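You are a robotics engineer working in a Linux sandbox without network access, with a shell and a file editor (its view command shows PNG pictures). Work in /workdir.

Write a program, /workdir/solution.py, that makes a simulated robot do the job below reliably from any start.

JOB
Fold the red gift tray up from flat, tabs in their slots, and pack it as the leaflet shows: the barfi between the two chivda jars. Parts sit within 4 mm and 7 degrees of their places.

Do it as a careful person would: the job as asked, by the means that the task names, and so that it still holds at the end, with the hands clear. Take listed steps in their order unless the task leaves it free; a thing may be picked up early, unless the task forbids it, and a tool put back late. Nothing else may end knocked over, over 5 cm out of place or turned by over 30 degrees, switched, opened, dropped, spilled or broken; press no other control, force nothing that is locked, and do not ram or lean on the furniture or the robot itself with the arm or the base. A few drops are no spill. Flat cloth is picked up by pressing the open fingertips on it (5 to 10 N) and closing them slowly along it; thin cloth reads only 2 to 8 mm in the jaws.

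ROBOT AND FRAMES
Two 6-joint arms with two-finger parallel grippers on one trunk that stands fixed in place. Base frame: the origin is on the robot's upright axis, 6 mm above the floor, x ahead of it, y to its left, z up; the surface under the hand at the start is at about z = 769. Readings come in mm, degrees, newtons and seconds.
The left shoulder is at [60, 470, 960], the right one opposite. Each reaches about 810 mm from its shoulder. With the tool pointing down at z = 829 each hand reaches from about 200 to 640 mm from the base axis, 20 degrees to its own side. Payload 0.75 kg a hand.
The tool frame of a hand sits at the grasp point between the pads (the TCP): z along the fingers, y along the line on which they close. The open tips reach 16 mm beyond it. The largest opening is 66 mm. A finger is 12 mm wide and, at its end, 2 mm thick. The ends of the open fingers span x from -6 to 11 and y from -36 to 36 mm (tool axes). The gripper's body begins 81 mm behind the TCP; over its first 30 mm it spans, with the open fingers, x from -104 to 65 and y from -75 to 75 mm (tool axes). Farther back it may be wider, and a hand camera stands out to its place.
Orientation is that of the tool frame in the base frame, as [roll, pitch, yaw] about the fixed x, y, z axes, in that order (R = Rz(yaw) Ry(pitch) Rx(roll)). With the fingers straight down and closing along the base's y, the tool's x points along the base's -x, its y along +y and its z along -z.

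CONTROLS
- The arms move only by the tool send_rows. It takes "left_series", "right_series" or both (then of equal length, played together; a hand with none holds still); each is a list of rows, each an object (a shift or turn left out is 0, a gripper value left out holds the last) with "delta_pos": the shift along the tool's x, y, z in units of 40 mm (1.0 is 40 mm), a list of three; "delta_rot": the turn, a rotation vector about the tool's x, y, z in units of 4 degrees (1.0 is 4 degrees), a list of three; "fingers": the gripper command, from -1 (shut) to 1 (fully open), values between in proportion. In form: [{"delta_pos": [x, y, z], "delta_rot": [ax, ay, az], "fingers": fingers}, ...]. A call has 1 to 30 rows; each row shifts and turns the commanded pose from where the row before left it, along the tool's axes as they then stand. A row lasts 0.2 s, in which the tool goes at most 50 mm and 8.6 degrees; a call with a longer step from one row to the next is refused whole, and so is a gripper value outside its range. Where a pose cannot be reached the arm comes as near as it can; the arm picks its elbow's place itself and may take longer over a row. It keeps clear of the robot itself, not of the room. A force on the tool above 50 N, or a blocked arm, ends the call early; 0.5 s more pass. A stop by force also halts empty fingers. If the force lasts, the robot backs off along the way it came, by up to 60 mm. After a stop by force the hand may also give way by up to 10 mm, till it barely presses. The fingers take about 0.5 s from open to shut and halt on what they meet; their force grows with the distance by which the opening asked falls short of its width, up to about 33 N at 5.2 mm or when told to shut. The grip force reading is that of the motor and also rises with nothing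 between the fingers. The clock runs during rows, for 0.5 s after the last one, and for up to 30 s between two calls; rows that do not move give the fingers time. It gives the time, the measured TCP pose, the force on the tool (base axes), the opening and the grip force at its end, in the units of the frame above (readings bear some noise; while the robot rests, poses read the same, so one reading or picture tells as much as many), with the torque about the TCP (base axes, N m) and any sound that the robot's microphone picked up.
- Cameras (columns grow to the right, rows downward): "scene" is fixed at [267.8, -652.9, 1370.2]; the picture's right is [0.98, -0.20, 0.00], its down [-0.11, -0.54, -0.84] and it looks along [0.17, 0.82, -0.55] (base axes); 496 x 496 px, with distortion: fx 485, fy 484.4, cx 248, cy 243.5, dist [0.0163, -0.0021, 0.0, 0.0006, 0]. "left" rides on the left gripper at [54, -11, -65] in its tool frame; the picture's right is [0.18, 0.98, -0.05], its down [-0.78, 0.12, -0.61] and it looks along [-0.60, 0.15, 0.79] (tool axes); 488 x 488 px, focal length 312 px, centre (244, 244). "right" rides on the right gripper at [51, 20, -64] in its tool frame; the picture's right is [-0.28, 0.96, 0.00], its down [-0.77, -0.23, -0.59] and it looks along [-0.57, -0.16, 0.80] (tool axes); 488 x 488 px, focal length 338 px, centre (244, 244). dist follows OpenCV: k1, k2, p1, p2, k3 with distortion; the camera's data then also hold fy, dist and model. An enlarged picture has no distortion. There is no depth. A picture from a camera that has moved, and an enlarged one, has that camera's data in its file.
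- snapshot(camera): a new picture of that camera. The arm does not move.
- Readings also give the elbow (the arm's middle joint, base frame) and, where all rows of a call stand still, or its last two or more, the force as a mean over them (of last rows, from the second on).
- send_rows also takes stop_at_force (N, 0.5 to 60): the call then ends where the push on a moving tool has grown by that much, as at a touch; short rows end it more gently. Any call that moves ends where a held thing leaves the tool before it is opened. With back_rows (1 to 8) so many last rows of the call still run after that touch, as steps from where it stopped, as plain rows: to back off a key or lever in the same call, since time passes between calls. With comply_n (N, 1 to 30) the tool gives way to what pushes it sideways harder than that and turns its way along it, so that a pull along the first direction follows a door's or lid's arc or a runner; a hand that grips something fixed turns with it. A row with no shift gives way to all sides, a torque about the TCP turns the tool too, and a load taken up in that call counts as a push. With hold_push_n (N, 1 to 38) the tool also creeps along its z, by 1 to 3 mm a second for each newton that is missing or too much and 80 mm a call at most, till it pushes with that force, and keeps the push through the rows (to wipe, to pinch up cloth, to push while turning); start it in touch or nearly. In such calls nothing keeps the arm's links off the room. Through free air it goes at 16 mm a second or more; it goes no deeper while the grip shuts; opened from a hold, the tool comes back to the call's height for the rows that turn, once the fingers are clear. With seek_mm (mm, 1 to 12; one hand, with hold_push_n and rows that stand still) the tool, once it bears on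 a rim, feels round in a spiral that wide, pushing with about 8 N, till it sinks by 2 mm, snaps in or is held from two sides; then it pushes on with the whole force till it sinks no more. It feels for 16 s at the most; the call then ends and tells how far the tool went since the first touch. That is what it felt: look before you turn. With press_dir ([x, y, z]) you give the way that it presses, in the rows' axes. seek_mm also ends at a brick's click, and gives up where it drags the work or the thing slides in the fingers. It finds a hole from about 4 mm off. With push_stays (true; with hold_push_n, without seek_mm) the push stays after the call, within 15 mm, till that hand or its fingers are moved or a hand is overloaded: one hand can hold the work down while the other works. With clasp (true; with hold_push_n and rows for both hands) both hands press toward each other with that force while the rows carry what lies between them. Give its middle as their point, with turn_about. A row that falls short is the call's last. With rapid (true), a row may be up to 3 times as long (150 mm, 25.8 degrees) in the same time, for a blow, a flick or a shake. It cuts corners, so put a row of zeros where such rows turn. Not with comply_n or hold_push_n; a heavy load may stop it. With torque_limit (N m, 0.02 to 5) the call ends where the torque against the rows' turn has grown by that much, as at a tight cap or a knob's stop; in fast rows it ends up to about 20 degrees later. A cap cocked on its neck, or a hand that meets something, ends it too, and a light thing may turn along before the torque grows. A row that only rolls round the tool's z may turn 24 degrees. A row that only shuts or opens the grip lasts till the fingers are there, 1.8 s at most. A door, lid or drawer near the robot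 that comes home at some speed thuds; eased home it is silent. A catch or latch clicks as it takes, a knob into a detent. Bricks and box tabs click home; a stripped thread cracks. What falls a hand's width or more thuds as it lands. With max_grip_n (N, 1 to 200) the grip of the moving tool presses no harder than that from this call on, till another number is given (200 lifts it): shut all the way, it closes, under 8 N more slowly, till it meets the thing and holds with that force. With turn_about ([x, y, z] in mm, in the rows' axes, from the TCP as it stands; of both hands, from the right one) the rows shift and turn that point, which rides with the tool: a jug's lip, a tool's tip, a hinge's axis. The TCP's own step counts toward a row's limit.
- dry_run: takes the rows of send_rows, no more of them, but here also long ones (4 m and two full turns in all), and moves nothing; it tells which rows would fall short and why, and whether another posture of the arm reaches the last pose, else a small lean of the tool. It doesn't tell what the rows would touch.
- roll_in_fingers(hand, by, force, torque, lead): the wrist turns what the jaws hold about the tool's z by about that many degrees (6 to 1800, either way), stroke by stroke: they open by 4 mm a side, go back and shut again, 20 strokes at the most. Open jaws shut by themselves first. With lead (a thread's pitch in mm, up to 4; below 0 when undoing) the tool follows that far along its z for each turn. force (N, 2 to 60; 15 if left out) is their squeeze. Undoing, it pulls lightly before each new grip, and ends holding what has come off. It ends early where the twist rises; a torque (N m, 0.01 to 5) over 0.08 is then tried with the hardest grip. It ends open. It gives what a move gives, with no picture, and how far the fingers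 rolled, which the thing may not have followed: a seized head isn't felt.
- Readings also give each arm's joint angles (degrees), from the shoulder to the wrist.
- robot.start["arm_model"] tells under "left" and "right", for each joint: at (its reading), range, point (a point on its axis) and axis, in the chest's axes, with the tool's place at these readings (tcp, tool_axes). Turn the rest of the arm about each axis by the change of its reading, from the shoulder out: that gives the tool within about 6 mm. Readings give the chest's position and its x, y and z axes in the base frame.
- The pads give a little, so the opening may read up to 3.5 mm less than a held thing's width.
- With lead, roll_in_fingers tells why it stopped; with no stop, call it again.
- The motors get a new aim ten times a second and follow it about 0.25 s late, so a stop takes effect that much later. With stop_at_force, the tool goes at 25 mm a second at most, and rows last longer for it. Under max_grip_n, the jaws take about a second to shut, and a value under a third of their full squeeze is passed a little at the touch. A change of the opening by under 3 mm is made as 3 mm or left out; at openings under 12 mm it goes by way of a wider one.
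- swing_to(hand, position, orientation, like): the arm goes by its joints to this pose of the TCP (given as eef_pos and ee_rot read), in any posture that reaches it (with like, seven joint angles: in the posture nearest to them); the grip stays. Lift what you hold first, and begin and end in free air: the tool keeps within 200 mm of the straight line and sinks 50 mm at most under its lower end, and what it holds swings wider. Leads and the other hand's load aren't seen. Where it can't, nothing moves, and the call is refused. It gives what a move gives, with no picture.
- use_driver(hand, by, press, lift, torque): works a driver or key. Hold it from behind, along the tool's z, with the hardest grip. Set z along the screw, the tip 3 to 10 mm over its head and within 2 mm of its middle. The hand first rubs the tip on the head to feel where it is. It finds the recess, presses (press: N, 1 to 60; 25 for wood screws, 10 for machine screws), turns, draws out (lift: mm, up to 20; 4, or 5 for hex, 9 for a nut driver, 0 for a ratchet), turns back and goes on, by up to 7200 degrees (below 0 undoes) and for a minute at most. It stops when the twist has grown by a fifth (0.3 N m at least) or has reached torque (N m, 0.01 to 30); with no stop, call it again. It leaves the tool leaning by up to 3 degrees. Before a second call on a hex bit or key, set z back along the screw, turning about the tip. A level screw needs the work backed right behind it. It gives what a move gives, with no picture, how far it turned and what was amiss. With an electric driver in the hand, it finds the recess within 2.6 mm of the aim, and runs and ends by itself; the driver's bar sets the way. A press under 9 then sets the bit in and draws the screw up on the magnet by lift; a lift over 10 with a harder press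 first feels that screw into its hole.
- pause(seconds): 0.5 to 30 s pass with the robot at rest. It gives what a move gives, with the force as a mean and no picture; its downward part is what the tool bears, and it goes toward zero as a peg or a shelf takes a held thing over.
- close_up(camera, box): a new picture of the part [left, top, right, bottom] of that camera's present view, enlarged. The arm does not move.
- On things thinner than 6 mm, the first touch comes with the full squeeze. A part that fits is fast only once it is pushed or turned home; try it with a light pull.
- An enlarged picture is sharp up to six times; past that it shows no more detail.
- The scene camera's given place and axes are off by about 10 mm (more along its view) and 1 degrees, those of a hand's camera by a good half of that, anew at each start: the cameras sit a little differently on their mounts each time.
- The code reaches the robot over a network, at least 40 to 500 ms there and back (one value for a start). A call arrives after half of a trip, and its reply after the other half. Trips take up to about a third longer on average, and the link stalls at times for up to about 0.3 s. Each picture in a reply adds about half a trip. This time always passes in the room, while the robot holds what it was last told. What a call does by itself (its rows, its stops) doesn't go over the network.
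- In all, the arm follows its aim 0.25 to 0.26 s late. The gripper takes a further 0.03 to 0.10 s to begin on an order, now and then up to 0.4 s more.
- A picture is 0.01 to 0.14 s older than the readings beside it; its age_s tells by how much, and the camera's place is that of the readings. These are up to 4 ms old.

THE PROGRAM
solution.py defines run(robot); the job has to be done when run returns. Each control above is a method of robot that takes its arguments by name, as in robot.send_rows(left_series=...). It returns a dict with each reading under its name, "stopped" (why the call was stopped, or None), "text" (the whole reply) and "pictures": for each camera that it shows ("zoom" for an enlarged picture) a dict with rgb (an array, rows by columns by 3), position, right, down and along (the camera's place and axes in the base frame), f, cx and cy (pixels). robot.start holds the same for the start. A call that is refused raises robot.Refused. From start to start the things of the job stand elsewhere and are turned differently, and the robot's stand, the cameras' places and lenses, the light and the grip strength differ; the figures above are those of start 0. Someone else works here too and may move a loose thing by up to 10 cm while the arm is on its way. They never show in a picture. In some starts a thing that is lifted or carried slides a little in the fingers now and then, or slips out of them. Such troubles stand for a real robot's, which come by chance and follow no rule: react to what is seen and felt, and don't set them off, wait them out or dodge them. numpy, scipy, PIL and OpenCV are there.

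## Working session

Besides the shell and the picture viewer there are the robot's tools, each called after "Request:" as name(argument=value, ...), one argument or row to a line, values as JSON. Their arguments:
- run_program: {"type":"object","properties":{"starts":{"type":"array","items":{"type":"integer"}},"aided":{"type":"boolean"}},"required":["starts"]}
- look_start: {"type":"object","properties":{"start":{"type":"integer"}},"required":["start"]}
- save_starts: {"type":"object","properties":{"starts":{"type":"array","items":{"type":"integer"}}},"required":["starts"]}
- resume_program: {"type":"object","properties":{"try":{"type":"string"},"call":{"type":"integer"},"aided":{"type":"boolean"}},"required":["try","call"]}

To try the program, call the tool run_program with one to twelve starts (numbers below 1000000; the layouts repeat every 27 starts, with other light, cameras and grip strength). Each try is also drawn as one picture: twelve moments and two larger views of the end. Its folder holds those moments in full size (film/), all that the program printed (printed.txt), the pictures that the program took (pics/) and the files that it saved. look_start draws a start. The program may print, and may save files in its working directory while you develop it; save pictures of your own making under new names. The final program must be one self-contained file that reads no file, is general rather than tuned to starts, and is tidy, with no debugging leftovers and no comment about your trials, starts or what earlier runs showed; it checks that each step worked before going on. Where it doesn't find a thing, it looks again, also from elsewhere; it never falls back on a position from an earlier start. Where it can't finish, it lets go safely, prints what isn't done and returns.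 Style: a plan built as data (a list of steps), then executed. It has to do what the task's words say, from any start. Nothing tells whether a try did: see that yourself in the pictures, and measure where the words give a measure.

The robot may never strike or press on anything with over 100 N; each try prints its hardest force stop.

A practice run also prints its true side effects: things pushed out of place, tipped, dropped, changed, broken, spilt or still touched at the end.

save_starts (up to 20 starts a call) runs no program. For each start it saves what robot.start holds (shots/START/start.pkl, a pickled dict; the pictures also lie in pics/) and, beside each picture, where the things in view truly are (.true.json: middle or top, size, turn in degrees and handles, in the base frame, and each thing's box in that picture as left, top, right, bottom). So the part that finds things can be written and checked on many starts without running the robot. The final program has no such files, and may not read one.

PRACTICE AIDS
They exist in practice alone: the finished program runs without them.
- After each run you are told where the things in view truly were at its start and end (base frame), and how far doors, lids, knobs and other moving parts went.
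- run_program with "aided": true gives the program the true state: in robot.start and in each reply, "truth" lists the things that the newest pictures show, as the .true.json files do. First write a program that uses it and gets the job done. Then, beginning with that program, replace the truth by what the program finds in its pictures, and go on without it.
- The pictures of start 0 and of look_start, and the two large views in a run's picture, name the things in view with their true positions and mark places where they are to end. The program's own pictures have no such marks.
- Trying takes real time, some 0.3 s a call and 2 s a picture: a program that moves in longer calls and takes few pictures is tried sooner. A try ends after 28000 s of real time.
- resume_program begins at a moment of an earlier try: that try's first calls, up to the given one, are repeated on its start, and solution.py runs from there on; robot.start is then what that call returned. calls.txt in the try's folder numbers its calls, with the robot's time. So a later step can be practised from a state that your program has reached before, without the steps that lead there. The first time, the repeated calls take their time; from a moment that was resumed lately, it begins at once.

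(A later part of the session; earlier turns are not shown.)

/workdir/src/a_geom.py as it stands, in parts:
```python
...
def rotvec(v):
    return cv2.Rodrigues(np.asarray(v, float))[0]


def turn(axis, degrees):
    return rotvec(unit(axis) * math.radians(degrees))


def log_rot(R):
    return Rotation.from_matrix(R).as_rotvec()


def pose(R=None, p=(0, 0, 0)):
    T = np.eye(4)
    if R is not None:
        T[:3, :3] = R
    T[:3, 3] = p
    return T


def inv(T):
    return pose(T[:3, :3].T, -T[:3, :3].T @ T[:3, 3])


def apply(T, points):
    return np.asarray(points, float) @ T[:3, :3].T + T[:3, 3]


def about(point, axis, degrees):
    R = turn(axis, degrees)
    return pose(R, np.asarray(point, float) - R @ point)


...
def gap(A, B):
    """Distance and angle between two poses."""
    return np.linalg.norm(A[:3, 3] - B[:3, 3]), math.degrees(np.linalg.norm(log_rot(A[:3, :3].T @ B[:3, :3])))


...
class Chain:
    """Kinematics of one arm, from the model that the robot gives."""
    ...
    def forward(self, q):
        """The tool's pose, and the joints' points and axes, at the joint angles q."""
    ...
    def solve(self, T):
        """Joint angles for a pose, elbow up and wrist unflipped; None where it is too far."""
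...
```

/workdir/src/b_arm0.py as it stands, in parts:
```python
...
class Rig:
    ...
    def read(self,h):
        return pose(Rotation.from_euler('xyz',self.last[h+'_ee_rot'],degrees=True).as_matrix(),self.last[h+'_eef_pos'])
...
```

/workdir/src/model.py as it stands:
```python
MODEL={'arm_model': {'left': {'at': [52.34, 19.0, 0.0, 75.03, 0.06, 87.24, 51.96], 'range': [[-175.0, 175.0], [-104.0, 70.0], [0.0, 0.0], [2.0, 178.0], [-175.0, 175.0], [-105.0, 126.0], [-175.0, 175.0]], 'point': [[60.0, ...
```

View /workdir/pics/m1.png

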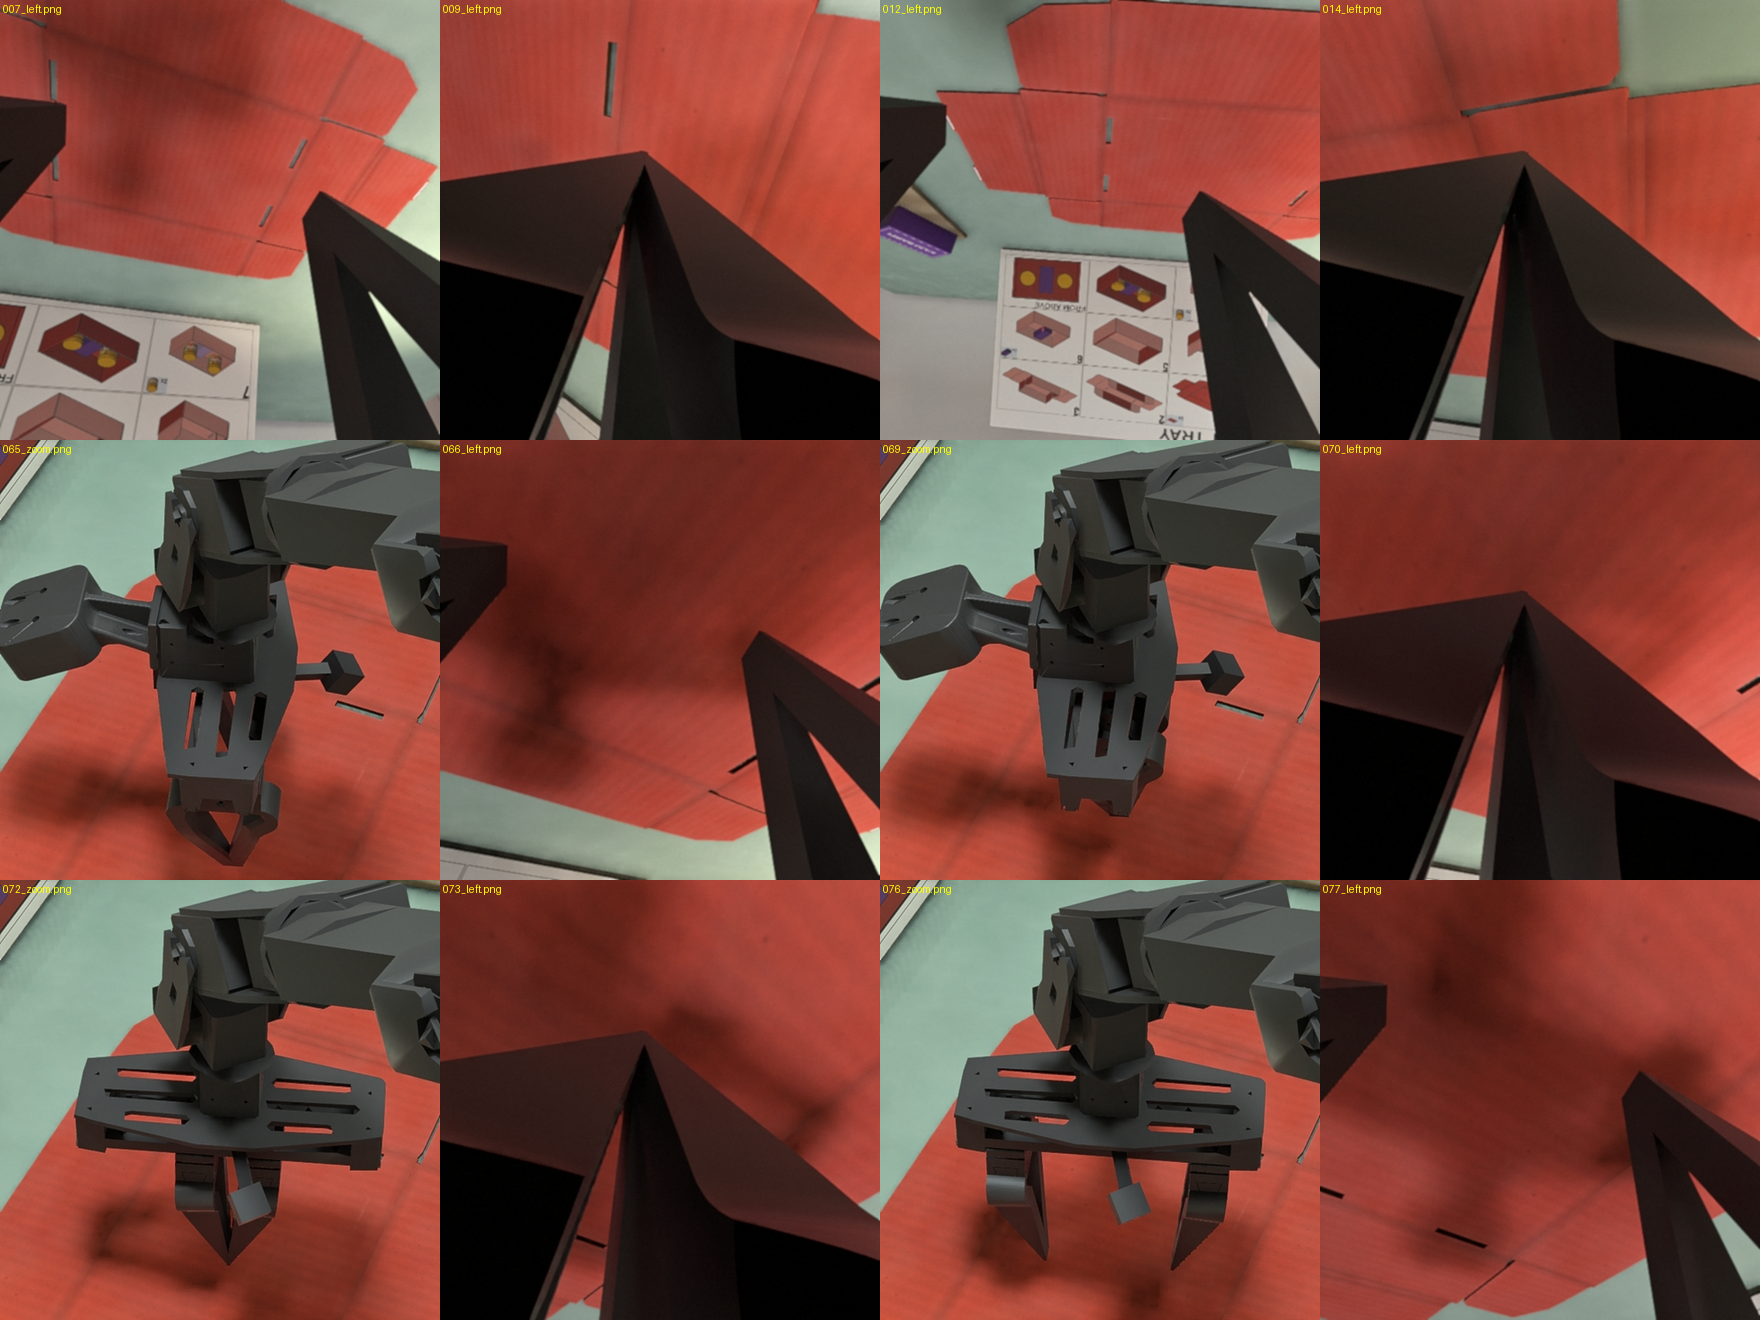

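```bash
cd /workdir && cat > src/c_vis0.py <<'E'
CARD = 3.0
QUARTER = [(0, 132.2), (104.9, 132.2), (104.9, 130.2), (143.5, 127.5), (167.3, 114.5), (167.3, 76.5), (164, 73), (104.9, 73),
           (104.9, 69), (108, 69), (112, 70.5), (169.8, 70.5), (169.8, 66.5), (236, 63.5), (236, 0), (0, 0)]
SLOT = (98.3, 22.0, 103.0, 51.0)
from scipy.ndimage import map_coordinates

def outline_field(fine):
    k = 5
    m = np.zeros((260 * k, 360 * k), np.uint8)
    q = QUARTER if fine else QUARTER[:6] + QUARTER[11:]
    cv2.fillPoly(m, [np.round(np.array(q) * k * 16 - 8).astype(np.int32)], 1, shift=4)
    if fine:
        m[round(SLOT[1] * k):round(SLOT[3] * k), round(SLOT[0] * k):round(SLOT[2] * k)] = 0
    d = (cv2.distanceTransform(1 - m, cv2.DIST_L2, 0) - cv2.distanceTransform(m, cv2.DIST_L2, 0) + m - 0.5) / k
    return lambda P: map_coordinates(d, [np.abs(P[:, 1]) * k, np.abs(P[:, 0]) * k], order=1, mode="nearest")
COARSE, FINE = outline_field(False), outline_field(True)

def cam_pose(p):
    return pose(Rotation.from_matrix(np.column_stack([p["right"], p["down"], p["along"]])).as_matrix(), p["position"])

def border(rgb, fine):
    f = cv2.GaussianBlur(rgb.astype(np.float32), (0, 0), 0.8)
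    d = f[..., 0] - f[..., 1]
    c = d / (f[..., 0] + f[..., 1] + 10)
    red = ((c > 0.2) & (d > 30) & (f[..., 2] < 0.75 * f[..., 0])).astype(np.uint8)
    table = ((c < -0.02) & (f[..., 1] > 60)).astype(np.uint8)
    dark = cv2.morphologyEx(((f.max(2) < 75) & (red == 0)).astype(np.uint8), cv2.MORPH_OPEN, np.ones((11, 11)))
    if not fine:
        red = cv2.morphologyEx(red, cv2.MORPH_CLOSE, np.ones((13, 13)))
    n, lab, st, _ = cv2.connectedComponentsWithStats(red)
    red = np.isin(lab, 1 + np.nonzero(st[1:, 4] > 0.15 * st[1:, 4].max())[0]).astype(np.uint8)
    pts = np.vstack([k[:, 0] for k in cv2.findContours(red, cv2.RETR_LIST, cv2.CHAIN_APPROX_NONE)[0]])[::3]
    ok = cv2.dilate(dark, np.ones((21, 21))) == 0
    if not fine:
        ok &= cv2.dilate(table, np.ones((13, 13))) > 0
    ok[:5] = ok[-5:] = ok[:, :5] = ok[:, -5:] = False
    pts = pts[ok[pts[:, 1], pts[:, 0]]]
    gy, gx = np.gradient(cv2.GaussianBlur(d, (0, 0), 1.0))
    nrm = np.column_stack([gx[pts[:, 1], pts[:, 0]], gy[pts[:, 1], pts[:, 0]]])
    nrm /= np.linalg.norm(nrm, axis=1, keepdims=True) + 1e-6
    s = np.arange(-2.5, 3.51, 0.5)
    q = pts[:, None] + s[None, :, None] * nrm[:, None]
    g = np.maximum(np.diff(map_coordinates(d, [q[..., 1], q[..., 0]], order=1), axis=1), 0) ** 2 + 1e-9
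    return pts + nrm * ((g * (s[1:] - 0.25)).sum(1) / g.sum(1))[:, None]

def rays(p, px):
    return np.column_stack([(px[:, 0] - p["cx"]) / p["f"], (px[:, 1] - p["cy"]) / p["f"], np.ones(len(px))])

def on_plane(C, r, z):
    d = r @ C[:3, :3].T
    return C[:3, 3] + d * ((z - C[2, 3]) / np.minimum(d[:, 2], -0.05))[:, None]

def small(x):
    return pose(rotvec(np.radians(x[3:6])), x[:3])

def pnp(p, C0):
    x = np.zeros(6)
    for fine, scales in ((False, (15, 4)), (True, (2, 0.7))):
        r = rays(p, border(p["rgb"], fine)); F = FINE if fine else COARSE
        if len(r) < 10: continue
        for sc in scales:
            def res(x):
                C = C0 @ small(x); P = on_plane(C, r, CARD)
                e = F(P) * 200 / np.linalg.norm(P - C[:3, 3], axis=1) / sc
                return np.r_[np.sign(e) * np.sqrt(np.log1p(e * e)), x[:3] / 8, x[3:] / 3]
            s = least_squares(res, x, diff_step=None, x_scale=1.0); x = s.x
    cov = np.linalg.inv(s.jac.T @ s.jac)
    C = C0 @ small(x); P = on_plane(C, r, CARD)
    return C, x, np.sqrt(np.diag(cov)), P, np.mean(np.abs(FINE(P)) < 1)
E
cat > lib.py <<'E'
import glob,pickle
for f in ('a_geom','model','c_vis0'): exec(open(f'/workdir/src/{f}.py').read())
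np.set_printoptions(suppress=True,linewidth=200,precision=2)
def load(run):
    d=glob.glob(f'/workdir/runs/{run:03d}_*')[0]
    log=pickle.load(open(d+'/log.pkl','rb')); fs=sorted((f for f in glob.glob(d+'/pics/*.png') if '/000_' not in f),key=lambda f:int(f.split('/')[-1].split('_')[0]))
    fs=fs[-len(log):]
    for l,f in zip(log,fs): l['pic']['rgb']=cv2.imread(f)[...,::-1].copy(); l['file']=f
    return log
E
cat > t1.py <<'E'
from lib import *
log=load(5); W=pose(turn(Z,-92.55),[405.8,152.6,751.7])
im=np.zeros((150*5,250*5,3),np.uint8)
out=[]
for l in log[:23]:
    C0=inv(W)@cam_pose(l['pic']); C,x,sd,P,ok=pnp(l['pic'],C0)
    print(l['n'],x,sd.round(1),len(P),round(ok,2))
    if ok>.7:
        out.append((l,W@C,sd))
        for p in np.abs(P): cv2.circle(im,(int(p[0]*5),int(p[1]*5)),0,(255,255,255))
cv2.polylines(im,[(np.array(QUARTER)*5).astype(np.int32)],True,(0,0,255)); cv2.rectangle(im,(int(SLOT[0]*5),int(SLOT[1]*5)),(int(SLOT[2]*5),int(SLOT[3]*5)),(0,0,255))
cv2.imwrite('pics/r.png',im); pickle.dump(out,open('/tmp/pnp.pkl','wb'))
E
python3 t1.py
```

```text
1 [ 0.06  0.26 17.43 -2.92 -1.15  4.81] [0.1 0.1 0.2 0.  0.  0. ] 322 0.91
2 [ 4.19  2.15  0.07 -3.9  -1.1   0.77] [0.3 0.3 0.2 0.1 0.1 0.2] 82 0.45
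3 [ 0.05  2.75 16.96 -2.53 -2.92  4.62] [0.1 0.2 0.2 0.  0.  0. ] 262 0.92
4 [-0.28  6.48  0.16 -0.03 -3.75  5.53] [0.1 0.2 0.1 0.1 0.1 0.1] 199 0.9
5 [-1.12  0.04 16.82 -1.88 -3.32  5.95] [0.1 0.1 0.1 0.  0.  0. ] 355 0.97
6 [-0.48 23.11  0.26  0.1  -2.54  7.4 ] [0.1 0.2 0.1 0.1 0.1 0.1] 192 0.55
7 [-0.47 -0.26 14.22 -1.12 -1.67  5.93] [0.1 0.1 0.1 0.  0.  0. ] 290 0.88
8 [ 0.6   2.71  0.2  -0.32  0.77  1.42] [0.3 0.3 0.4 0.1 0.1 0.1] 93 0.25
9 [0.28 0.19 1.38 0.64 0.45 3.3 ] [0.1 0.1 0.1 0.  0.  0.1] 341 0.3
10 [-0.53  1.23 -0.35  0.86  3.38  0.81] [0.2 0.2 0.2 0.1 0.1 0.2] 77 0.26
11 [-0.56  0.31 14.2   1.81 -4.    4.71] [0.1 0.1 0.3 0.  0.  0. ] 215 0.56
12 [ 0.83  0.66 16.06 -2.14 -0.21  5.51] [0.1 0.1 0.3 0.  0.  0.1] 148 0.98
13 [ 0.   -0.44 16.39 -2.98 -2.19  4.42] [0.1 0.1 0.1 0.  0.  0. ] 318 0.96
14 [ 0.01 16.26  2.04 -0.87 -5.32  1.24] [0.1 0.2 0.1 0.1 0.1 0.1] 182 0.63
15 [-0.  0.  0. -0.  0.  0.] [0.1 0.2 0.2 0.1 0.1 0.1] 345 0.03
16 [ 0.17  0.43 15.96  0.48 -3.28  6.48] [0.1 0.1 0.4 0.  0.  0.1] 234 0.71
17 [ 0. -0.  0. -0.  0.  0.] [0.2 0.1 0.2 0.  0.1 0.1] 232 0.1
18 [ 0.11 -0.52  1.5  -2.92 -0.99  2.35] [0.1 0.1 0.2 0.1 0.  0.1] 210 0.3
19 [ 0.58  0.9  -0.96 -2.5   0.22  3.87] [0.1 0.1 0.1 0.  0.  0. ] 220 0.35
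20 [ 0.87  1.91  1.   -3.2  -2.69  1.17] [0.1 0.2 0.1 0.1 0.1 0.1] 212 0.22
21 [-0.04  8.57 10.36 -0.09  0.87  5.51] [0.1 0.2 0.2 0.  0.  0. ] 298 0.68
22 [ 0.91  0.04 10.25 -0.71  0.35  5.39] [0.1 0.1 0.2 0.  0.  0.1] 190 0.95
23 [-0.03 -0.36 15.16 -1.12 -0.92  6.34] [0.1 0.1 0.1 0.  0.  0. ] 374 0.81
```

View /workdir/pics/r.png

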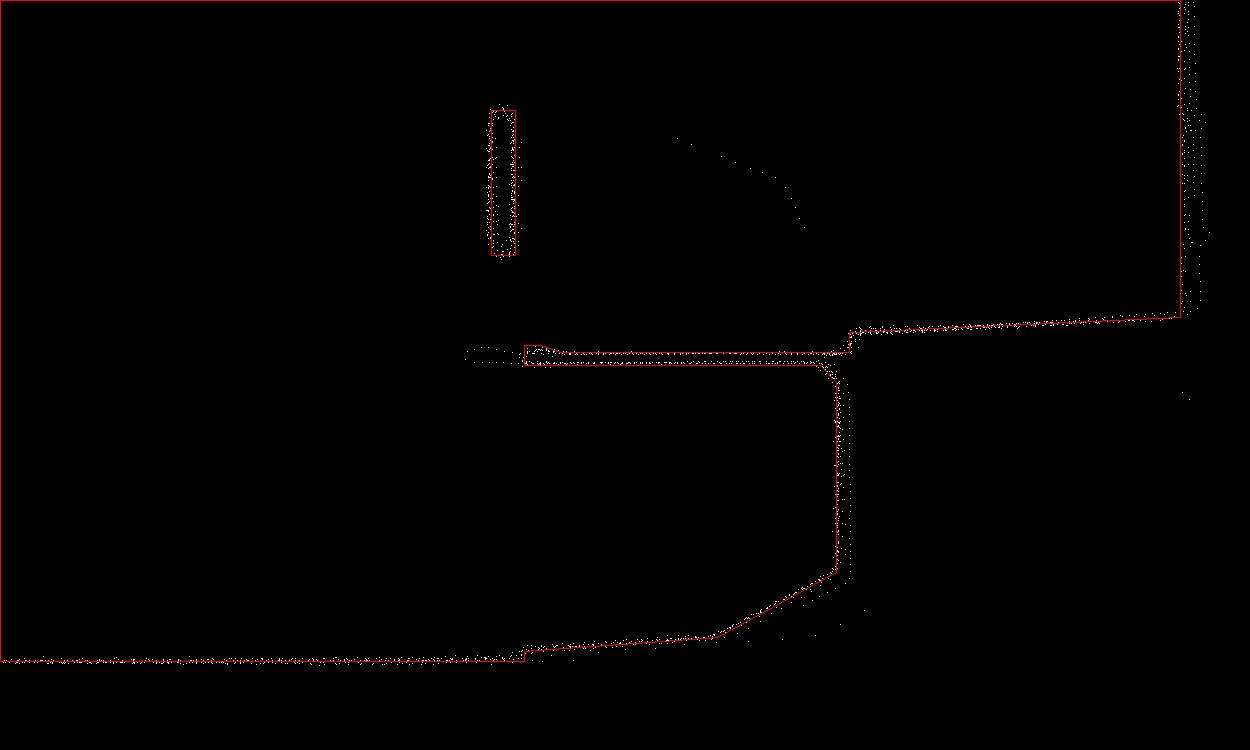

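```bash
cd /workdir && sed -i 's|+ m - 0.5) / k$|+ m - 0.5).astype(float) / k|' src/c_vis0.py && python3 t1.py && cat > t2.py <<'E'
from lib import *
out=pickle.load(open('/tmp/pnp.pkl','rb')); ch=Chain(MODEL,'left')
def rd(l): return pose(Rotation.from_euler('xyz',l['last']['left_ee_rot'],degrees=True).as_matrix(),l['last']['left_eef_pos'])
for l,C,sd in out[:4]:
    M=inv(rd(l))@cam_pose(l['pic']); q=np.array(l['last']['left_joint angles'])[ch.used]; print(M[:3,3],np.degrees(log_rot(M[:3,:3])),gap(ch.forward(q)[0],rd(l)))
def lever(q):
    T,P,A=ch.forward(q); pts=[(P[1]+P[2])/2,(P[2]+P[4])/2,apply(T,[-15,0,-120])]; ms=[.8,.95,.85]; first=[1,2,3]
    return np.array([sum(m*9.81e-3*np.cross(p-P[j],-Z)@A[j] for p,m,f in zip(pts,ms,first) if j<=f or f==3) for j in range(6)])
def res(x,pr=False):
    R=[]
    for l,C,sd in out:
        q=np.array(l['last']['left_joint angles'])[ch.used]; tq=lever(q)
        dq=x[:6]+x[6:12]*tq/np.array([1,5,3,1,1,1])+x[22:28]*np.tanh(tq/0.02)
        T=ch.forward(q+dq)[0]@inv(ch.forward(q)[0])@cam_pose(l['pic'])@small(x[12:18])
        D=inv(T)@pose(None,x[18:21])@about([406,153,0],Z,x[21])@C
        e=np.r_[D[:3,3],np.degrees(log_rot(D[:3,:3]))]; R.append(e/(sd+[.3,.3,.3,.1,.1,.1]))
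        if pr: print(l['n'],e,tq,q-ch.solve(l['cmd']['left']))
    return np.r_[np.concatenate(R),x/prior]
for b in (1e-3,1):
    prior=np.r_[[3]*6,[1]*6,[5]*3,[1]*3,[.4]*3,.2,[b]*6]
    s=least_squares(res,np.zeros(28),loss='soft_l1'); res(s.x,b==1); print(s.cost,'off',s.x[:6],'flex',s.x[6:12],'cam',s.x[12:18],s.x[18:22],'backlash',s.x[22:])
E
python3 t2.py
```

```text
1 [ 1.25 -1.2  17.7  -3.19 -1.31  4.76] [0.5 0.5 0.2 0.1 0.1 0. ] 322 0.94
2 [ 3.13  1.95 13.65  2.8  -1.48  5.98] [3.5 1.2 0.8 0.6 1.2 0.8] 82 0.98
3 [-1.76 -0.28 18.47 -3.01 -2.61  4.61] [0.4 0.5 0.3 0.1 0.1 0. ] 262 0.98
4 [-3.3   2.81 15.76  1.5  -0.9   6.85] [2.8 2.3 0.6 1.1 1.2 0.2] 199 0.99
5 [-2.18 -0.24 17.01 -1.96 -2.97  5.92] [0.2 0.3 0.1 0.1 0.1 0. ] 355 0.98
6 [ 0.05  2.61 16.42 -2.75 -2.73  3.9 ] [0.4 0.9 0.2 0.2 0.1 0.1] 192 0.93
7 [ 2.28 -3.46 16.54 -1.88 -2.4   5.74] [0.4 0.3 0.2 0.1 0.1 0.1] 290 0.98
8 [ 2.91  4.4  12.91  0.95 -2.45  5.86] [4.6 3.4 3.6 0.7 0.4 0.5] 93 0.99
9 [ 2.41 10.66 14.98  1.7  -0.07  6.3 ] [0.4 0.2 0.2 0.1 0.1 0.1] 341 0.99
10 [ 0.31  0.38 14.99  1.46  0.45  5.65] [1.8 3.3 1.1 0.8 0.3 0.3] 77 0.99
11 [-1.62  4.8  17.84  2.7  -3.9   4.86] [0.8 0.2 0.3 0.1 0.2 0. ] 215 0.97
12 [-1.19  0.46 16.46 -2.08  0.23  5.56] [1.1 1.6 0.4 0.4 0.3 0.1] 148 0.99
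13 [ 1.52 -0.94 16.97 -3.07 -2.53  4.28] [0.4 0.4 0.2 0.1 0.1 0.1] 318 0.97
14 [-2.19  4.84 12.35 -2.76 -4.39  3.6 ] [0.6 0.6 0.7 0.1 0.2 0.2] 182 0.96
15 [ 4.8  12.52 17.32  0.52 -0.22  6.74] [0.6 0.3 0.2 0.1 0.1 0.1] 345 0.87
16 [ 1.14  9.99 21.58  2.63 -3.11  5.6 ] [1.  0.5 0.5 0.1 0.2 0.2] 234 0.94
17 [ 1.97 -0.13 19.72 -2.87 -1.21  4.36] [0.4 0.4 0.1 0.1 0.1 0.1] 232 1.0
18 [ 0.65  6.4  16.88  1.4  -2.11  6.24] [0.9 0.8 0.4 0.2 0.2 0.2] 210 0.96
19 [-1.57  3.44 16.36 -2.95 -0.47  4.66] [0.3 0.5 0.5 0.1 0.1 0. ] 220 0.99
20 [-0.56  9.48 23.29  1.97 -3.67  5.45] [0.9 0.5 0.5 0.1 0.1 0.2] 212 0.98
21 [-2.04  8.8  15.15 -0.56  1.06  5.9 ] [0.4 0.4 0.2 0.1 0.1 0. ] 298 0.97
22 [ 0.96  5.25 12.25  0.73  0.35  5.35] [1.  1.3 0.6 0.4 0.2 0.1] 190 0.97
23 [10.92 -0.44 18.42 -1.19 -3.54  5.7 ] [0.6 0.4 0.2 0.1 0.1 0.1] 374 0.96
[ 46.99  -7.26 -62.13] [-30.75 -22.71  67.29] (np.float64(0.1829400931006534), 0.10915270724512462)
[ 46.81  -7.55 -61.96] [-30.77 -22.73  67.36] (np.float64(0.6566551408136078), 0.09599224448407202)
[ 47.5   -7.09 -62.23] [-30.71 -22.79  67.32] (np.float64(0.43603075026887306), 0.04813786414448126)
[ 46.81  -7.1  -61.85] [-30.8  -22.77  67.35] (np.float64(0.23687239979366193), 0.06024015681157644)
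116.18869458042042 off [ 1.42  0.18 -1.27 -3.8   0.39 -2.28] flex [ 0.   -0.08  1.1  -0.27 -1.21 -0.27] cam [-0.8   2.85 16.23  0.36  0.2   0.39] [-0.05  0.2   0.53 -0.63] backlash [-0.  0. -0. -0.  0. -0.]
1 [-0.53 -1.78 -0.61 -0.37 -0.55 -0.12] [ 0.    6.66  3.76  0.09  0.06 -0.  ] [0.21 1.65 0.04 0.1  0.21 0.11]
2 [ 0.63  6.46 -1.98  0.91 -0.93 -0.43] [ 0.    6.34  2.64 -0.24 -0.12  0.07] [ 0.39  0.53  0.45 -0.05 -0.08  0.36]
3 [ 0.58 -2.86  2.2  -0.37  0.23 -0.15] [ 0.    6.78  3.65  0.28  0.1  -0.  ] [-0.2   0.22  1.11  0.32 -0.32 -0.34]
4 [-3.54  3.53 -0.11  0.65  0.15  0.21] [ 0.    5.65  2.77 -0.11  0.08  0.03] [ 0.62  0.29  0.76 -0.21 -0.38  0.45]
5 [-0.8  -1.92  1.63 -0.42  0.04  0.16] [ 0.    4.98  3.03  0.14  0.18 -0.  ] [-0.4   1.27  0.25  0.25 -0.47 -0.43]
6 [ 1.6   0.43  1.16  0.33  0.03 -0.21] [ 0.    8.39  3.59  0.28  0.01 -0.01] [-0.23  0.43  1.13  0.27 -0.5  -0.55]
7 [ 0.42 -0.95  0.32 -0.34  0.46 -0.  ] [0.   7.48 3.54 0.05 0.28 0.04] [ 0.29  1.66  0.48  0.33 -0.06 -0.18]
8 [ 5.49  0.92 -5.43  0.77 -0.31 -0.56] [ 0.    5.58  3.37 -0.03  0.35 -0.  ] [ 0.34  1.39 -0.09  0.29  0.54  0.07]
9 [-0.73 -0.48  0.    0.26 -0.2   0.08] [ 0.    8.14  3.41  0.19  0.02 -0.04] [-0.18  0.43  0.63  0.62  0.21  0.14]
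10 [ 0.59  0.44 -2.6  -0.57 -0.09 -0.05] [ 0.    8.    3.67 -0.23  0.03  0.04] [ 0.31  1.9  -0.1  -0.42  0.2  -0.26]
11 [ 1.9   0.1  -3.07  0.07 -0.31 -0.09] [ 0.    7.24  3.15 -0.24  0.06 -0.03] [ 0.5   0.95  0.08 -0.56  0.29  0.8 ]
12 [-1.05 -1.22 -1.17 -0.28  0.28 -0.06] [ 0.    7.73  3.84  0.08  0.13 -0.  ] [-0.12  0.27  1.02 -0.01  0.03 -0.39]
13 [ 0.19 -0.37 -0.09 -0.22  0.22 -0.13] [0.   8.08 3.79 0.16 0.12 0.02] [-0.25  0.22  1.21  0.15 -0.17 -0.42]
14 [ 0.85  0.39 -1.75  0.03 -0.86 -0.51] [ 0.    6.48  2.79  0.28 -0.14 -0.03] [ 0.17  1.27  0.14  0.52 -0.09 -0.69]
15 [-0.76  0.67  0.95  0.15  0.01  0.2 ] [ 0.    3.63  3.01  0.22 -0.05 -0.05] [0.41 0.93 0.07 0.12 0.12 0.5 ]
16 [0.55 2.72 3.09 0.54 0.35 0.27] [ 0.    2.95  3.39 -0.09  0.22 -0.05] [ 0.55  0.57  0.9   0.12 -0.06 -0.12]
17 [-2.26  2.81 -2.52  0.41 -0.02  0.36] [ 0.    9.45  3.77 -0.16 -0.01  0.01] [-0.23  0.48  0.97 -0.24  0.04 -0.47]
18 [ 1.04  2.2   0.47 -0.32 -0.45  0.01] [ 0.    3.25  3.42 -0.07  0.24 -0.02] [ 0.43  0.84  0.06 -0.31  0.09  0.65]
19 [-0.11 -0.46  1.34 -0.02 -0.12  0.02] [ 0.    9.51  3.73  0.27 -0.   -0.04] [-0.18  0.38  1.24  0.06 -0.36 -0.57]
20 [0.97 2.32 3.76 0.42 0.38 0.37] [ 0.    2.29  3.32 -0.16  0.21 -0.06] [-0.49  0.72  0.03  0.56  0.32 -1.29]
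21 [-2.59 -1.21  0.12  0.17  0.39 -0.04] [ 0.    8.39  3.58  0.29 -0.01 -0.06] [-0.29  0.31  1.01  0.04 -0.38 -0.65]
22 [ 1.31  1.18 -2.   -1.38 -0.83  0.03] [ 0.    7.38  3.44  0.01 -0.12  0.01] [ 0.03  0.77  0.88 -0.09 -0.23 -0.12]
23 [ 0.63  1.17 -0.48 -0.02 -0.18  0.13] [ 0.    7.18  3.55 -0.05  0.24  0.05] [-0.28  1.61  0.19  1.04  0.15 -1.48]
115.5619892601458 off [ 1.43  0.18 -1.12 -3.81  0.37 -2.29] flex [ 0.   -0.09  1.08 -0.21 -1.91 -0.04] cam [-0.74  2.89 16.18  0.38  0.21  0.4 ] [-0.04  0.19  0.52 -0.65] backlash [-0.    0.02 -0.12 -0.03  0.12 -0.05]
```

```bash
cd /workdir && cat > t3.py <<'E'
from lib import *
import sys
out=pickle.load(open('/tmp/pnp.pkl','rb')); ch=Chain(MODEL,'left')
W=pose(turn(Z,-92.55),[405.8,152.6,751.7])
def lever(q):
    T,P,A=ch.forward(q); pts=[(P[1]+P[2])/2,(P[2]+P[4])/2,apply(T,[-15,0,-120])]; ms=[.8,.95,.85]; first=[1,2,3]
    return np.array([sum(m*9.81e-3*np.cross(p-P[j],-Z)@A[j] for p,m,f in zip(pts,ms,first) if j<=f or f==3) for j in range(6)])
D=[]
for l,C,sd in out:
    px=border(l['pic']['rgb'],True); P=on_plane(inv(W)@C,rays(l['pic'],px),3); px=px[np.abs(FINE(P))<1.2][::2]
    q=np.array(l['last']['left_joint angles'])[ch.used]; tq=lever(q); e=q-ch.solve(l['cmd']['left'])-tq*[0,.14,.14,0,0,0]
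    D.append((l['pic'],px,q,tq,inv(ch.forward(q)[0])@cam_pose(l['pic']),np.tanh(e/.2)))
names=dict(off=(6,3),cam=(3,10),camr=(3,1),W=(3,.5),yaw=(1,.3),flex=(6,1),bl=(6,1),fr=(6,1),tilt=(2,1),K=(3,5),k1=(1,.1),Wf=(3,10),sc=(2,.01))
def run(use,pr=False):
    idx={};n=0
    for k in use: idx[k]=slice(n,n+names[k][0]); n+=names[k][0]
    def get(x): return {k:(x[idx[k]]*names[k][1] if k in idx else np.zeros(names[k][0])) for k in names}
    def res(x,pr=False):
        v=get(x);R=[]
        for p,px,q,tq,M,fr in D:
            dq=v['off']+v['flex']*tq/np.array([1,5,3,.5,.5,.5])+v['bl']*np.tanh(tq/0.02)+v['fr']*fr
            C=small(np.r_[v['W']+v['Wf'],v['tilt'],v['yaw']])@inv(W)@ch.forward(q+dq)[0]@M@small(np.r_[v['cam'],v['camr']])
            r=rays(dict(f=p['f']+v['K'][0],cx=p['cx']+v['K'][1],cy=p['cy']+v['K'][2]),px); r[:,:2]*=1+v['k1']*(r[:,:2]**2).sum(1,keepdims=True)
            P=on_plane(C,r,3); e=FINE(P[:,:2]*(1+v['sc']))*p['f']/np.linalg.norm(P-C[:3,3],axis=1); R.append(e)
        if pr: print(np.array([np.sqrt(np.mean(e**2)) for e in R]).round(1))
        return np.r_[np.concatenate(R),x]
    x0=np.zeros(n); x0[:6]=np.array([1.4,0,0,-3.8,0,-2.3])/3; x0[8]=1.6
    s=least_squares(res,x0,loss='soft_l1',max_nfev=40); print(round(s.cost),{k:v.round(3) for k,v in get(s.x).items() if k in use}); res(s.x,True)
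b=['off','cam','camr','W','yaw']
run(b); run(b+['K','k1','sc']); run(b+['flex']); run(b+['bl']); run(b+['fr']); run(b+['tilt','Wf']); run(list(names))
E
time python3 t3.py
```

```text
1998 {'off': array([ 1.28,  0.25,  0.13, -3.19,  0.38, -2.18]), 'cam': array([-1.69,  2.51, 14.02]), 'camr': array([-0.  ,  0.29,  0.56]), 'W': array([1.3 , 4.37, 1.32]), 'yaw': array([0.11])}
[1.6 1.  0.8 2.9 2.5 1.9 1.  0.8 1.4 0.7 2.2 1.1 1.3 3.7 1.6 1.9 1.3 2.6 1.4 2.  1.3 2.2 1.2]
327 {'off': array([ 1.19,  0.22, -0.15, -3.3 ,  0.5 , -2.57]), 'cam': array([-1.7 ,  3.21, 14.91]), 'camr': array([0.24, 0.32, 0.3 ]), 'W': array([1.36, 2.11, 0.03]), 'yaw': array([0.15]), 'K': array([ 0.14, -0.59,  0.26]), 'k1': array([0.]), 'sc': array([-0.01,  0.01])}
[0.4 0.5 0.6 1.  0.6 0.6 0.7 0.3 0.4 0.3 0.7 0.3 0.4 0.8 0.3 0.4 0.5 0.5 0.4 0.7 0.4 0.5 0.4]
1591 {'off': array([ 1.46, -1.91,  0.7 , -3.33,  0.45, -2.05]), 'cam': array([-0.79,  4.57, 11.63]), 'camr': array([ 0.23, -0.  ,  0.61]), 'W': array([ 2.99,  7.17, -7.85]), 'yaw': array([0.19]), 'flex': array([ 0.  ,  0.58,  0.35, -0.29, -0.41, -1.01])}
[1.  0.9 0.8 2.4 1.3 1.6 1.3 1.1 1.2 1.3 1.5 0.8 1.2 1.8 1.4 1.2 2.1 1.9 2.3 1.5 1.1 1.4 0.7]
1976 {'off': array([ 1.28,  0.28,  0.14, -3.18,  0.3 , -1.96]), 'cam': array([-1.48,  2.52, 14.27]), 'camr': array([0.03, 0.14, 0.75]), 'W': array([1.3 , 4.36, 2.13]), 'yaw': array([0.11]), 'bl': array([ 0.  ,  0.03,  0.02, -0.01,  0.04, -0.1 ])}
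[1.7 0.8 0.9 3.  2.7 1.8 1.  0.8 1.4 0.6 2.2 1.  1.3 3.4 1.4 1.9 1.4 2.6 1.4 2.  1.5 2.1 1. ]
1763 {'off': array([ 1.37,  0.17,  0.15, -3.24,  0.45, -2.82]), 'cam': array([-2.13,  3.41, 12.76]), 'camr': array([0.07, 0.71, 0.05]), 'W': array([ 1.51,  5.12, -0.64]), 'yaw': array([0.13]), 'fr': array([ 0.1 , -0.05, -0.  , -0.02, -0.01, -0.11])}
[1.5 0.8 1.  2.3 2.7 1.7 1.6 0.3 1.2 0.6 1.8 0.9 1.1 2.6 1.  1.5 1.3 1.9 1.7 2.3 1.  2.  1. ]
1389 {'off': array([ 1.32,  2.04, -0.12, -3.18,  0.12, -2.56]), 'cam': array([-0.95,  4.45, 14.04]), 'camr': array([ 0.47,  0.3 , -0.  ]), 'W': array([0.01, 0.01, 0.02]), 'yaw': array([-0.02]), 'tilt': array([ 1.49, -1.05]), 'Wf': array([ 3.52,  6.48, 13.41])}
[1.  0.7 1.3 2.5 1.6 1.5 1.  0.8 0.8 1.3 1.  0.9 1.2 1.8 1.2 1.3 1.9 1.5 1.  1.5 1.  1.4 0.9]
264 {'off': array([ 1.02, -0.73,  0.12, -3.31,  0.69, -2.52]), 'cam': array([-1.52,  3.49, 14.45]), 'camr': array([0.2 , 0.3 , 0.38]), 'W': array([ 0.01,  0.  , -0.01]), 'yaw': array([-0.]), 'flex': array([ 0.  ,  0.14, -0.12, -0.16, -0.17,  0.42]), 'bl': array([ 0.  , -0.08,  0.01,  0.01,  0.01, -0.01]), 'fr': array([ 0.01,  0.02,  0.  , -0.02, -0.01, -0.03]), 'tilt': array([-0.38,  0.38]), 'K': array([-0.47, -0.18,  0.29]), 'k1': array([0.]), 'Wf': array([ 1.85,  0.51, -6.73]), 'sc': array([-0.01,  0.  ])}
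[0.3 0.4 0.4 0.9 0.6 0.4 0.6 0.3 0.4 0.5 0.7 0.4 0.4 0.8 0.3 0.4 0.4 0.4 0.4 0.4 0.3 0.4 0.3]
real	0m13.936s
user	0m24.053s
sys	0m0.135s
```

```bash
cd /workdir && cat > t4.py <<'E'
exec(open('t3.py').read().split("names=dict")[0])
p0=dict(wall=131,wu=104.9,e0=129,e1u=144,e1v=126.5,eu=168,e2v=114,e3v=76,e4u=164.5,ev=72.5,su=105,ov=70,ou=170.5,i0=66,i1=63,iu=237,s0=98.6,s1=103.2,t0=22,t1=50.5)
def segs(v):
    g=dict(zip(p0,v)); Q=[(0,g['wall']),(g['wu'],g['wall']),(g['wu'],g['e0']),(g['e1u'],g['e1v']),(g['eu'],g['e2v']),(g['eu'],g['e3v']),(g['e4u'],g['ev']),(g['su'],g['ev']),(g['su'],68.7),(108,68.7),(113,g['ov']),(g['ou'],g['ov']),(g['ou'],g['i0']),(g['iu'],g['i1']),(g['iu'],0)]
    S=[(g['s0'],g['t0']),(g['s1'],g['t0']),(g['s1'],g['t1']),(g['s0'],g['t1']),(g['s0'],g['t0'])]
    return np.array(Q[:-1]+S[:-1]),np.array(Q[1:]+S[1:])
def dist(P,v):
    A,B=segs(v); d=B-A; w=np.abs(P[:,None,:2])-A; t=np.clip((w*d).sum(2)/(d*d).sum(1),0,1); e=np.linalg.norm(w-t[...,None]*d,axis=2); i=e.argmin(1); k=np.arange(len(P))
    return e[k,i]*np.sign(d[i,0]*w[k,i,1]-d[i,1]*w[k,i,0])
def res(x,pr=False):
    R=[]
    for p,px,q,tq,M,fr in D:
        dq=x[:6]+x[16:22]*tq/np.array([1,5,3,.5,.5,.5])+x[22:28]*np.tanh(tq/0.02)+x[28:34]*fr
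        C=small(np.r_[x[12:15],0,0,x[15]])@inv(W)@ch.forward(q+dq)[0]@M@small(x[6:12])
        P=on_plane(C,rays(p,px),3); R.append(dist(P,x[34:]+list(p0.values()))*p['f']/np.linalg.norm(P-C[:3,3],axis=1))
    if pr: print(np.array([np.sqrt(np.mean(e**2)) for e in R]).round(1))
    return np.r_[np.concatenate(R)*2,x/prior]
for e in (1e-3,1):
    prior=np.r_[[3]*6,[10]*3,[1]*3,[.4]*3,.3,[e]*18,[1]*len(p0)]
    x=np.zeros(34+len(p0)); x[:12]=[1.2,.2,0,-3.3,.5,-2.5,-1.7,3.2,15,.2,.3,.3]
    s=least_squares(res,x,loss='soft_l1',max_nfev=30,x_scale=prior); x=s.x; res(x,True)
    print(s.cost,x[:6],x[6:12],x[12:16],'\n',x[16:34].reshape(3,6),{k:float(round(v+d,1)) for (k,v),d in zip(p0.items(),x[34:])})
log=load(5); l=log[0]; im=cv2.resize(l['pic']['rgb'],None,fx=2,fy=2,interpolation=cv2.INTER_CUBIC); im=(255*(im/255.)**.6).astype(np.uint8)
M=D[0][4]@small(x[6:12]); p=l['pic']
for sy in(-33,33):
  for sx in(-6,6):
    c=apply(inv(M),[sx,sy,16]); cv2.circle(im,(int(2*(c[0]/c[2]*p['f']+p['cx'])),int(2*(c[1]/c[2]*p['f']+p['cy']))),3,(0,255,255))
cv2.imwrite('pics/r.png',im[:700,:,::-1])
E
time python3 t4.py
```

```text
[0.3 0.4 0.4 0.4 0.4 0.4 0.3 0.3 0.4 0.3 0.5 0.3 0.4 0.6 0.3 0.4 0.3 0.4 0.4 0.5 0.3 0.5 0.3]
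615.7218197200704 [ 1.22  0.27 -0.17 -3.31  0.47 -1.61] [-1.06  3.28 14.84  0.3  -0.17  1.07] [1.05 2.2  0.45 0.17] 
 [[ 0.    0.    0.    0.   -0.    0.  ]
 [ 0.    0.   -0.    0.    0.    0.  ]
 [ 0.01  0.01  0.    0.   -0.   -0.  ]] {'wall': 131.9, 'wu': 104.9, 'e0': 129.9, 'e1u': 144.9, 'e1v': 127.2, 'eu': 169.7, 'e2v': 113.9, 'e3v': 76.2, 'e4u': 165.7, 'ev': 72.2, 'su': 105.9, 'ov': 70.4, 'ou': 172.1, 'i0': 66.5, 'i1': 63.4, 'iu': 239.1, 's0': 99.4, 's1': 103.9, 't0': 22.4, 't1': 50.5}
[0.3 0.4 0.4 0.4 0.4 0.4 0.3 0.4 0.4 0.3 0.6 0.3 0.4 0.6 0.3 0.3 0.3 0.4 0.4 0.5 0.4 0.5 0.3]
575.5562631995133 [ 1.23  0.15 -0.13 -3.32  0.49 -1.98] [-1.27  3.26 14.86  0.3   0.04  0.76] [1.07 2.34 0.14 0.18] 
 [[-0.    0.04  0.   -0.   -0.05  0.38]
 [-0.    0.02 -0.01  0.01  0.01 -0.01]
 [ 0.01  0.02  0.    0.   -0.01  0.  ]] {'wall': 131.8, 'wu': 105.0, 'e0': 129.8, 'e1u': 144.8, 'e1v': 127.1, 'eu': 169.7, 'e2v': 113.9, 'e3v': 76.3, 'e4u': 165.7, 'ev': 72.1, 'su': 105.9, 'ov': 70.4, 'ou': 172.0, 'i0': 66.5, 'i1': 63.3, 'iu': 239.0, 's0': 99.4, 's1': 103.8, 't0': 22.4, 't1': 50.5}
real	0m14.806s
user	0m18.234s
sys	0m0.123s
```

View /workdir/pics/r.png

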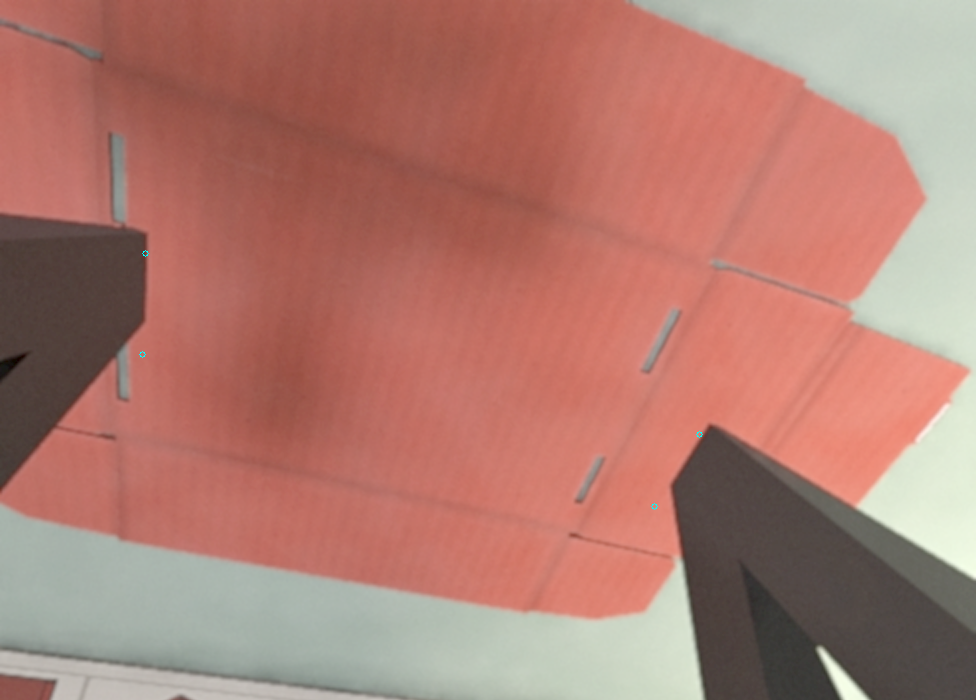

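```bash
cd /workdir && cat > t5.py <<'E'
exec(open('t3.py').read().split("D=[]")[0])
log=load(5); E=[];TQ=[];G=[]
for l in log:
    q=np.array(l['last']['left_joint angles'])[ch.used]; T,P,A=ch.forward(q)
    qc=ch.solve(l['cmd']['left']); qc=2*qc-ch.solve(ch.forward(qc)[0])
    F=np.array(l['last']['left_force']);M=np.array(l['last']['left_torque'])
    TQ.append(((np.cross((T[:3,3]-P)/1000,F)+M)*A).sum(1)); E.append(q-qc); G.append(lever(q))
E,TQ,G=map(np.array,(E,TQ,G))
for j in range(6):
    A=np.column_stack([E[:,j],G[:,j],np.ones(len(E))]); c=np.linalg.lstsq(A,TQ[:,j],rcond=None)[0]; print(j,c,'kp',-c[0]*57.3,(A@c-TQ[:,j]).std(),TQ[:,j].std())
print(np.c_[E,G][:23])
E
python3 t5.py
```

```text
0 [ 1.21  0.   -0.09] kp -69.43314523413723 0.5166915050435765 0.627030865871307
1 [-0.02  0.02  0.3 ] kp 1.011679534587148 0.38718164540075595 0.38841234412870185
2 [ 4.71 -0.87  0.64] kp -269.9278121449325 1.1266555946999037 2.2804337015655993
3 [-0.02  0.19  0.05] kp 1.3004927086027689 0.19601289501556596 0.1980154217898723
4 [-2.8  -1.98  0.4 ] kp 160.63178825682536 1.2667952936922016 1.4857377482949408
5 [ 0.19 -0.27  0.04] kp -11.012345845710879 0.08474346815666185 0.12454743788318942
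[[ 0.22  1.65  0.07  0.06  0.17  0.18  0.    6.66  3.76  0.09  0.06 -0.  ]
 [ 0.39  0.52  0.48 -0.   -0.13  0.38  0.    6.34  2.64 -0.24 -0.12  0.07]
 [-0.2   0.22  1.14  0.26 -0.35 -0.24  0.    6.78  3.65  0.28  0.1  -0.  ]
 [ 0.62  0.28  0.8  -0.18 -0.45  0.48  0.    5.65  2.77 -0.11  0.08  0.03]
 [-0.39  1.27  0.29  0.17 -0.52 -0.3   0.    4.98  3.03  0.14  0.18 -0.  ]
 [-0.23  0.43  1.15  0.22 -0.52 -0.47  0.    8.39  3.59  0.28  0.01 -0.01]
 [ 0.3   1.66  0.51  0.27 -0.1  -0.07  0.    7.48  3.54  0.05  0.28  0.04]
 [ 0.34  1.38 -0.05  0.31  0.47  0.11  0.    5.58  3.37 -0.03  0.35 -0.  ]
 [-0.19  0.42  0.67  0.64  0.14  0.19  0.    8.14  3.41  0.19  0.02 -0.04]
 [ 0.31  1.89 -0.06 -0.4   0.14 -0.23  0.    8.    3.67 -0.23  0.03  0.04]
 [ 0.5   0.95  0.1  -0.47  0.29  0.76  0.    7.24  3.15 -0.24  0.06 -0.03]
 [-0.12  0.26  1.07 -0.03 -0.03 -0.33  0.    7.73  3.84  0.08  0.13 -0.  ]
 [-0.24  0.22  1.24  0.1  -0.19 -0.34  0.    8.08  3.79  0.16  0.12  0.02]
 [ 0.18  1.27  0.17  0.45 -0.11 -0.58  0.    6.48  2.79  0.28 -0.14 -0.03]
 [ 0.39  0.91  0.1   0.12  0.05  0.53  0.    3.63  3.01  0.22 -0.05 -0.05]
 [ 0.53  0.56  0.93  0.22 -0.06 -0.18  0.    2.95  3.39 -0.09  0.22 -0.05]
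 [-0.22  0.48  0.99 -0.28  0.02 -0.41  0.    9.45  3.77 -0.16 -0.01  0.01]
 [ 0.41  0.82  0.1  -0.25  0.04  0.65  0.    3.25  3.42 -0.07  0.24 -0.02]
 [-0.18  0.37  1.29  0.03 -0.42 -0.5   0.    9.51  3.73  0.27 -0.   -0.04]
 [-0.51  0.72  0.05  0.68  0.34 -1.37  0.    2.29  3.32 -0.16  0.21 -0.06]
 [-0.3   0.29  1.07  0.03 -0.45 -0.59  0.    8.39  3.58  0.29 -0.01 -0.06]
 [ 0.02  0.76  0.93 -0.07 -0.29 -0.07  0.    7.38  3.44  0.01 -0.12  0.01]
 [-0.27  1.61  0.2   0.94  0.15 -1.33  0.    7.18  3.55 -0.05  0.24  0.05]]
```

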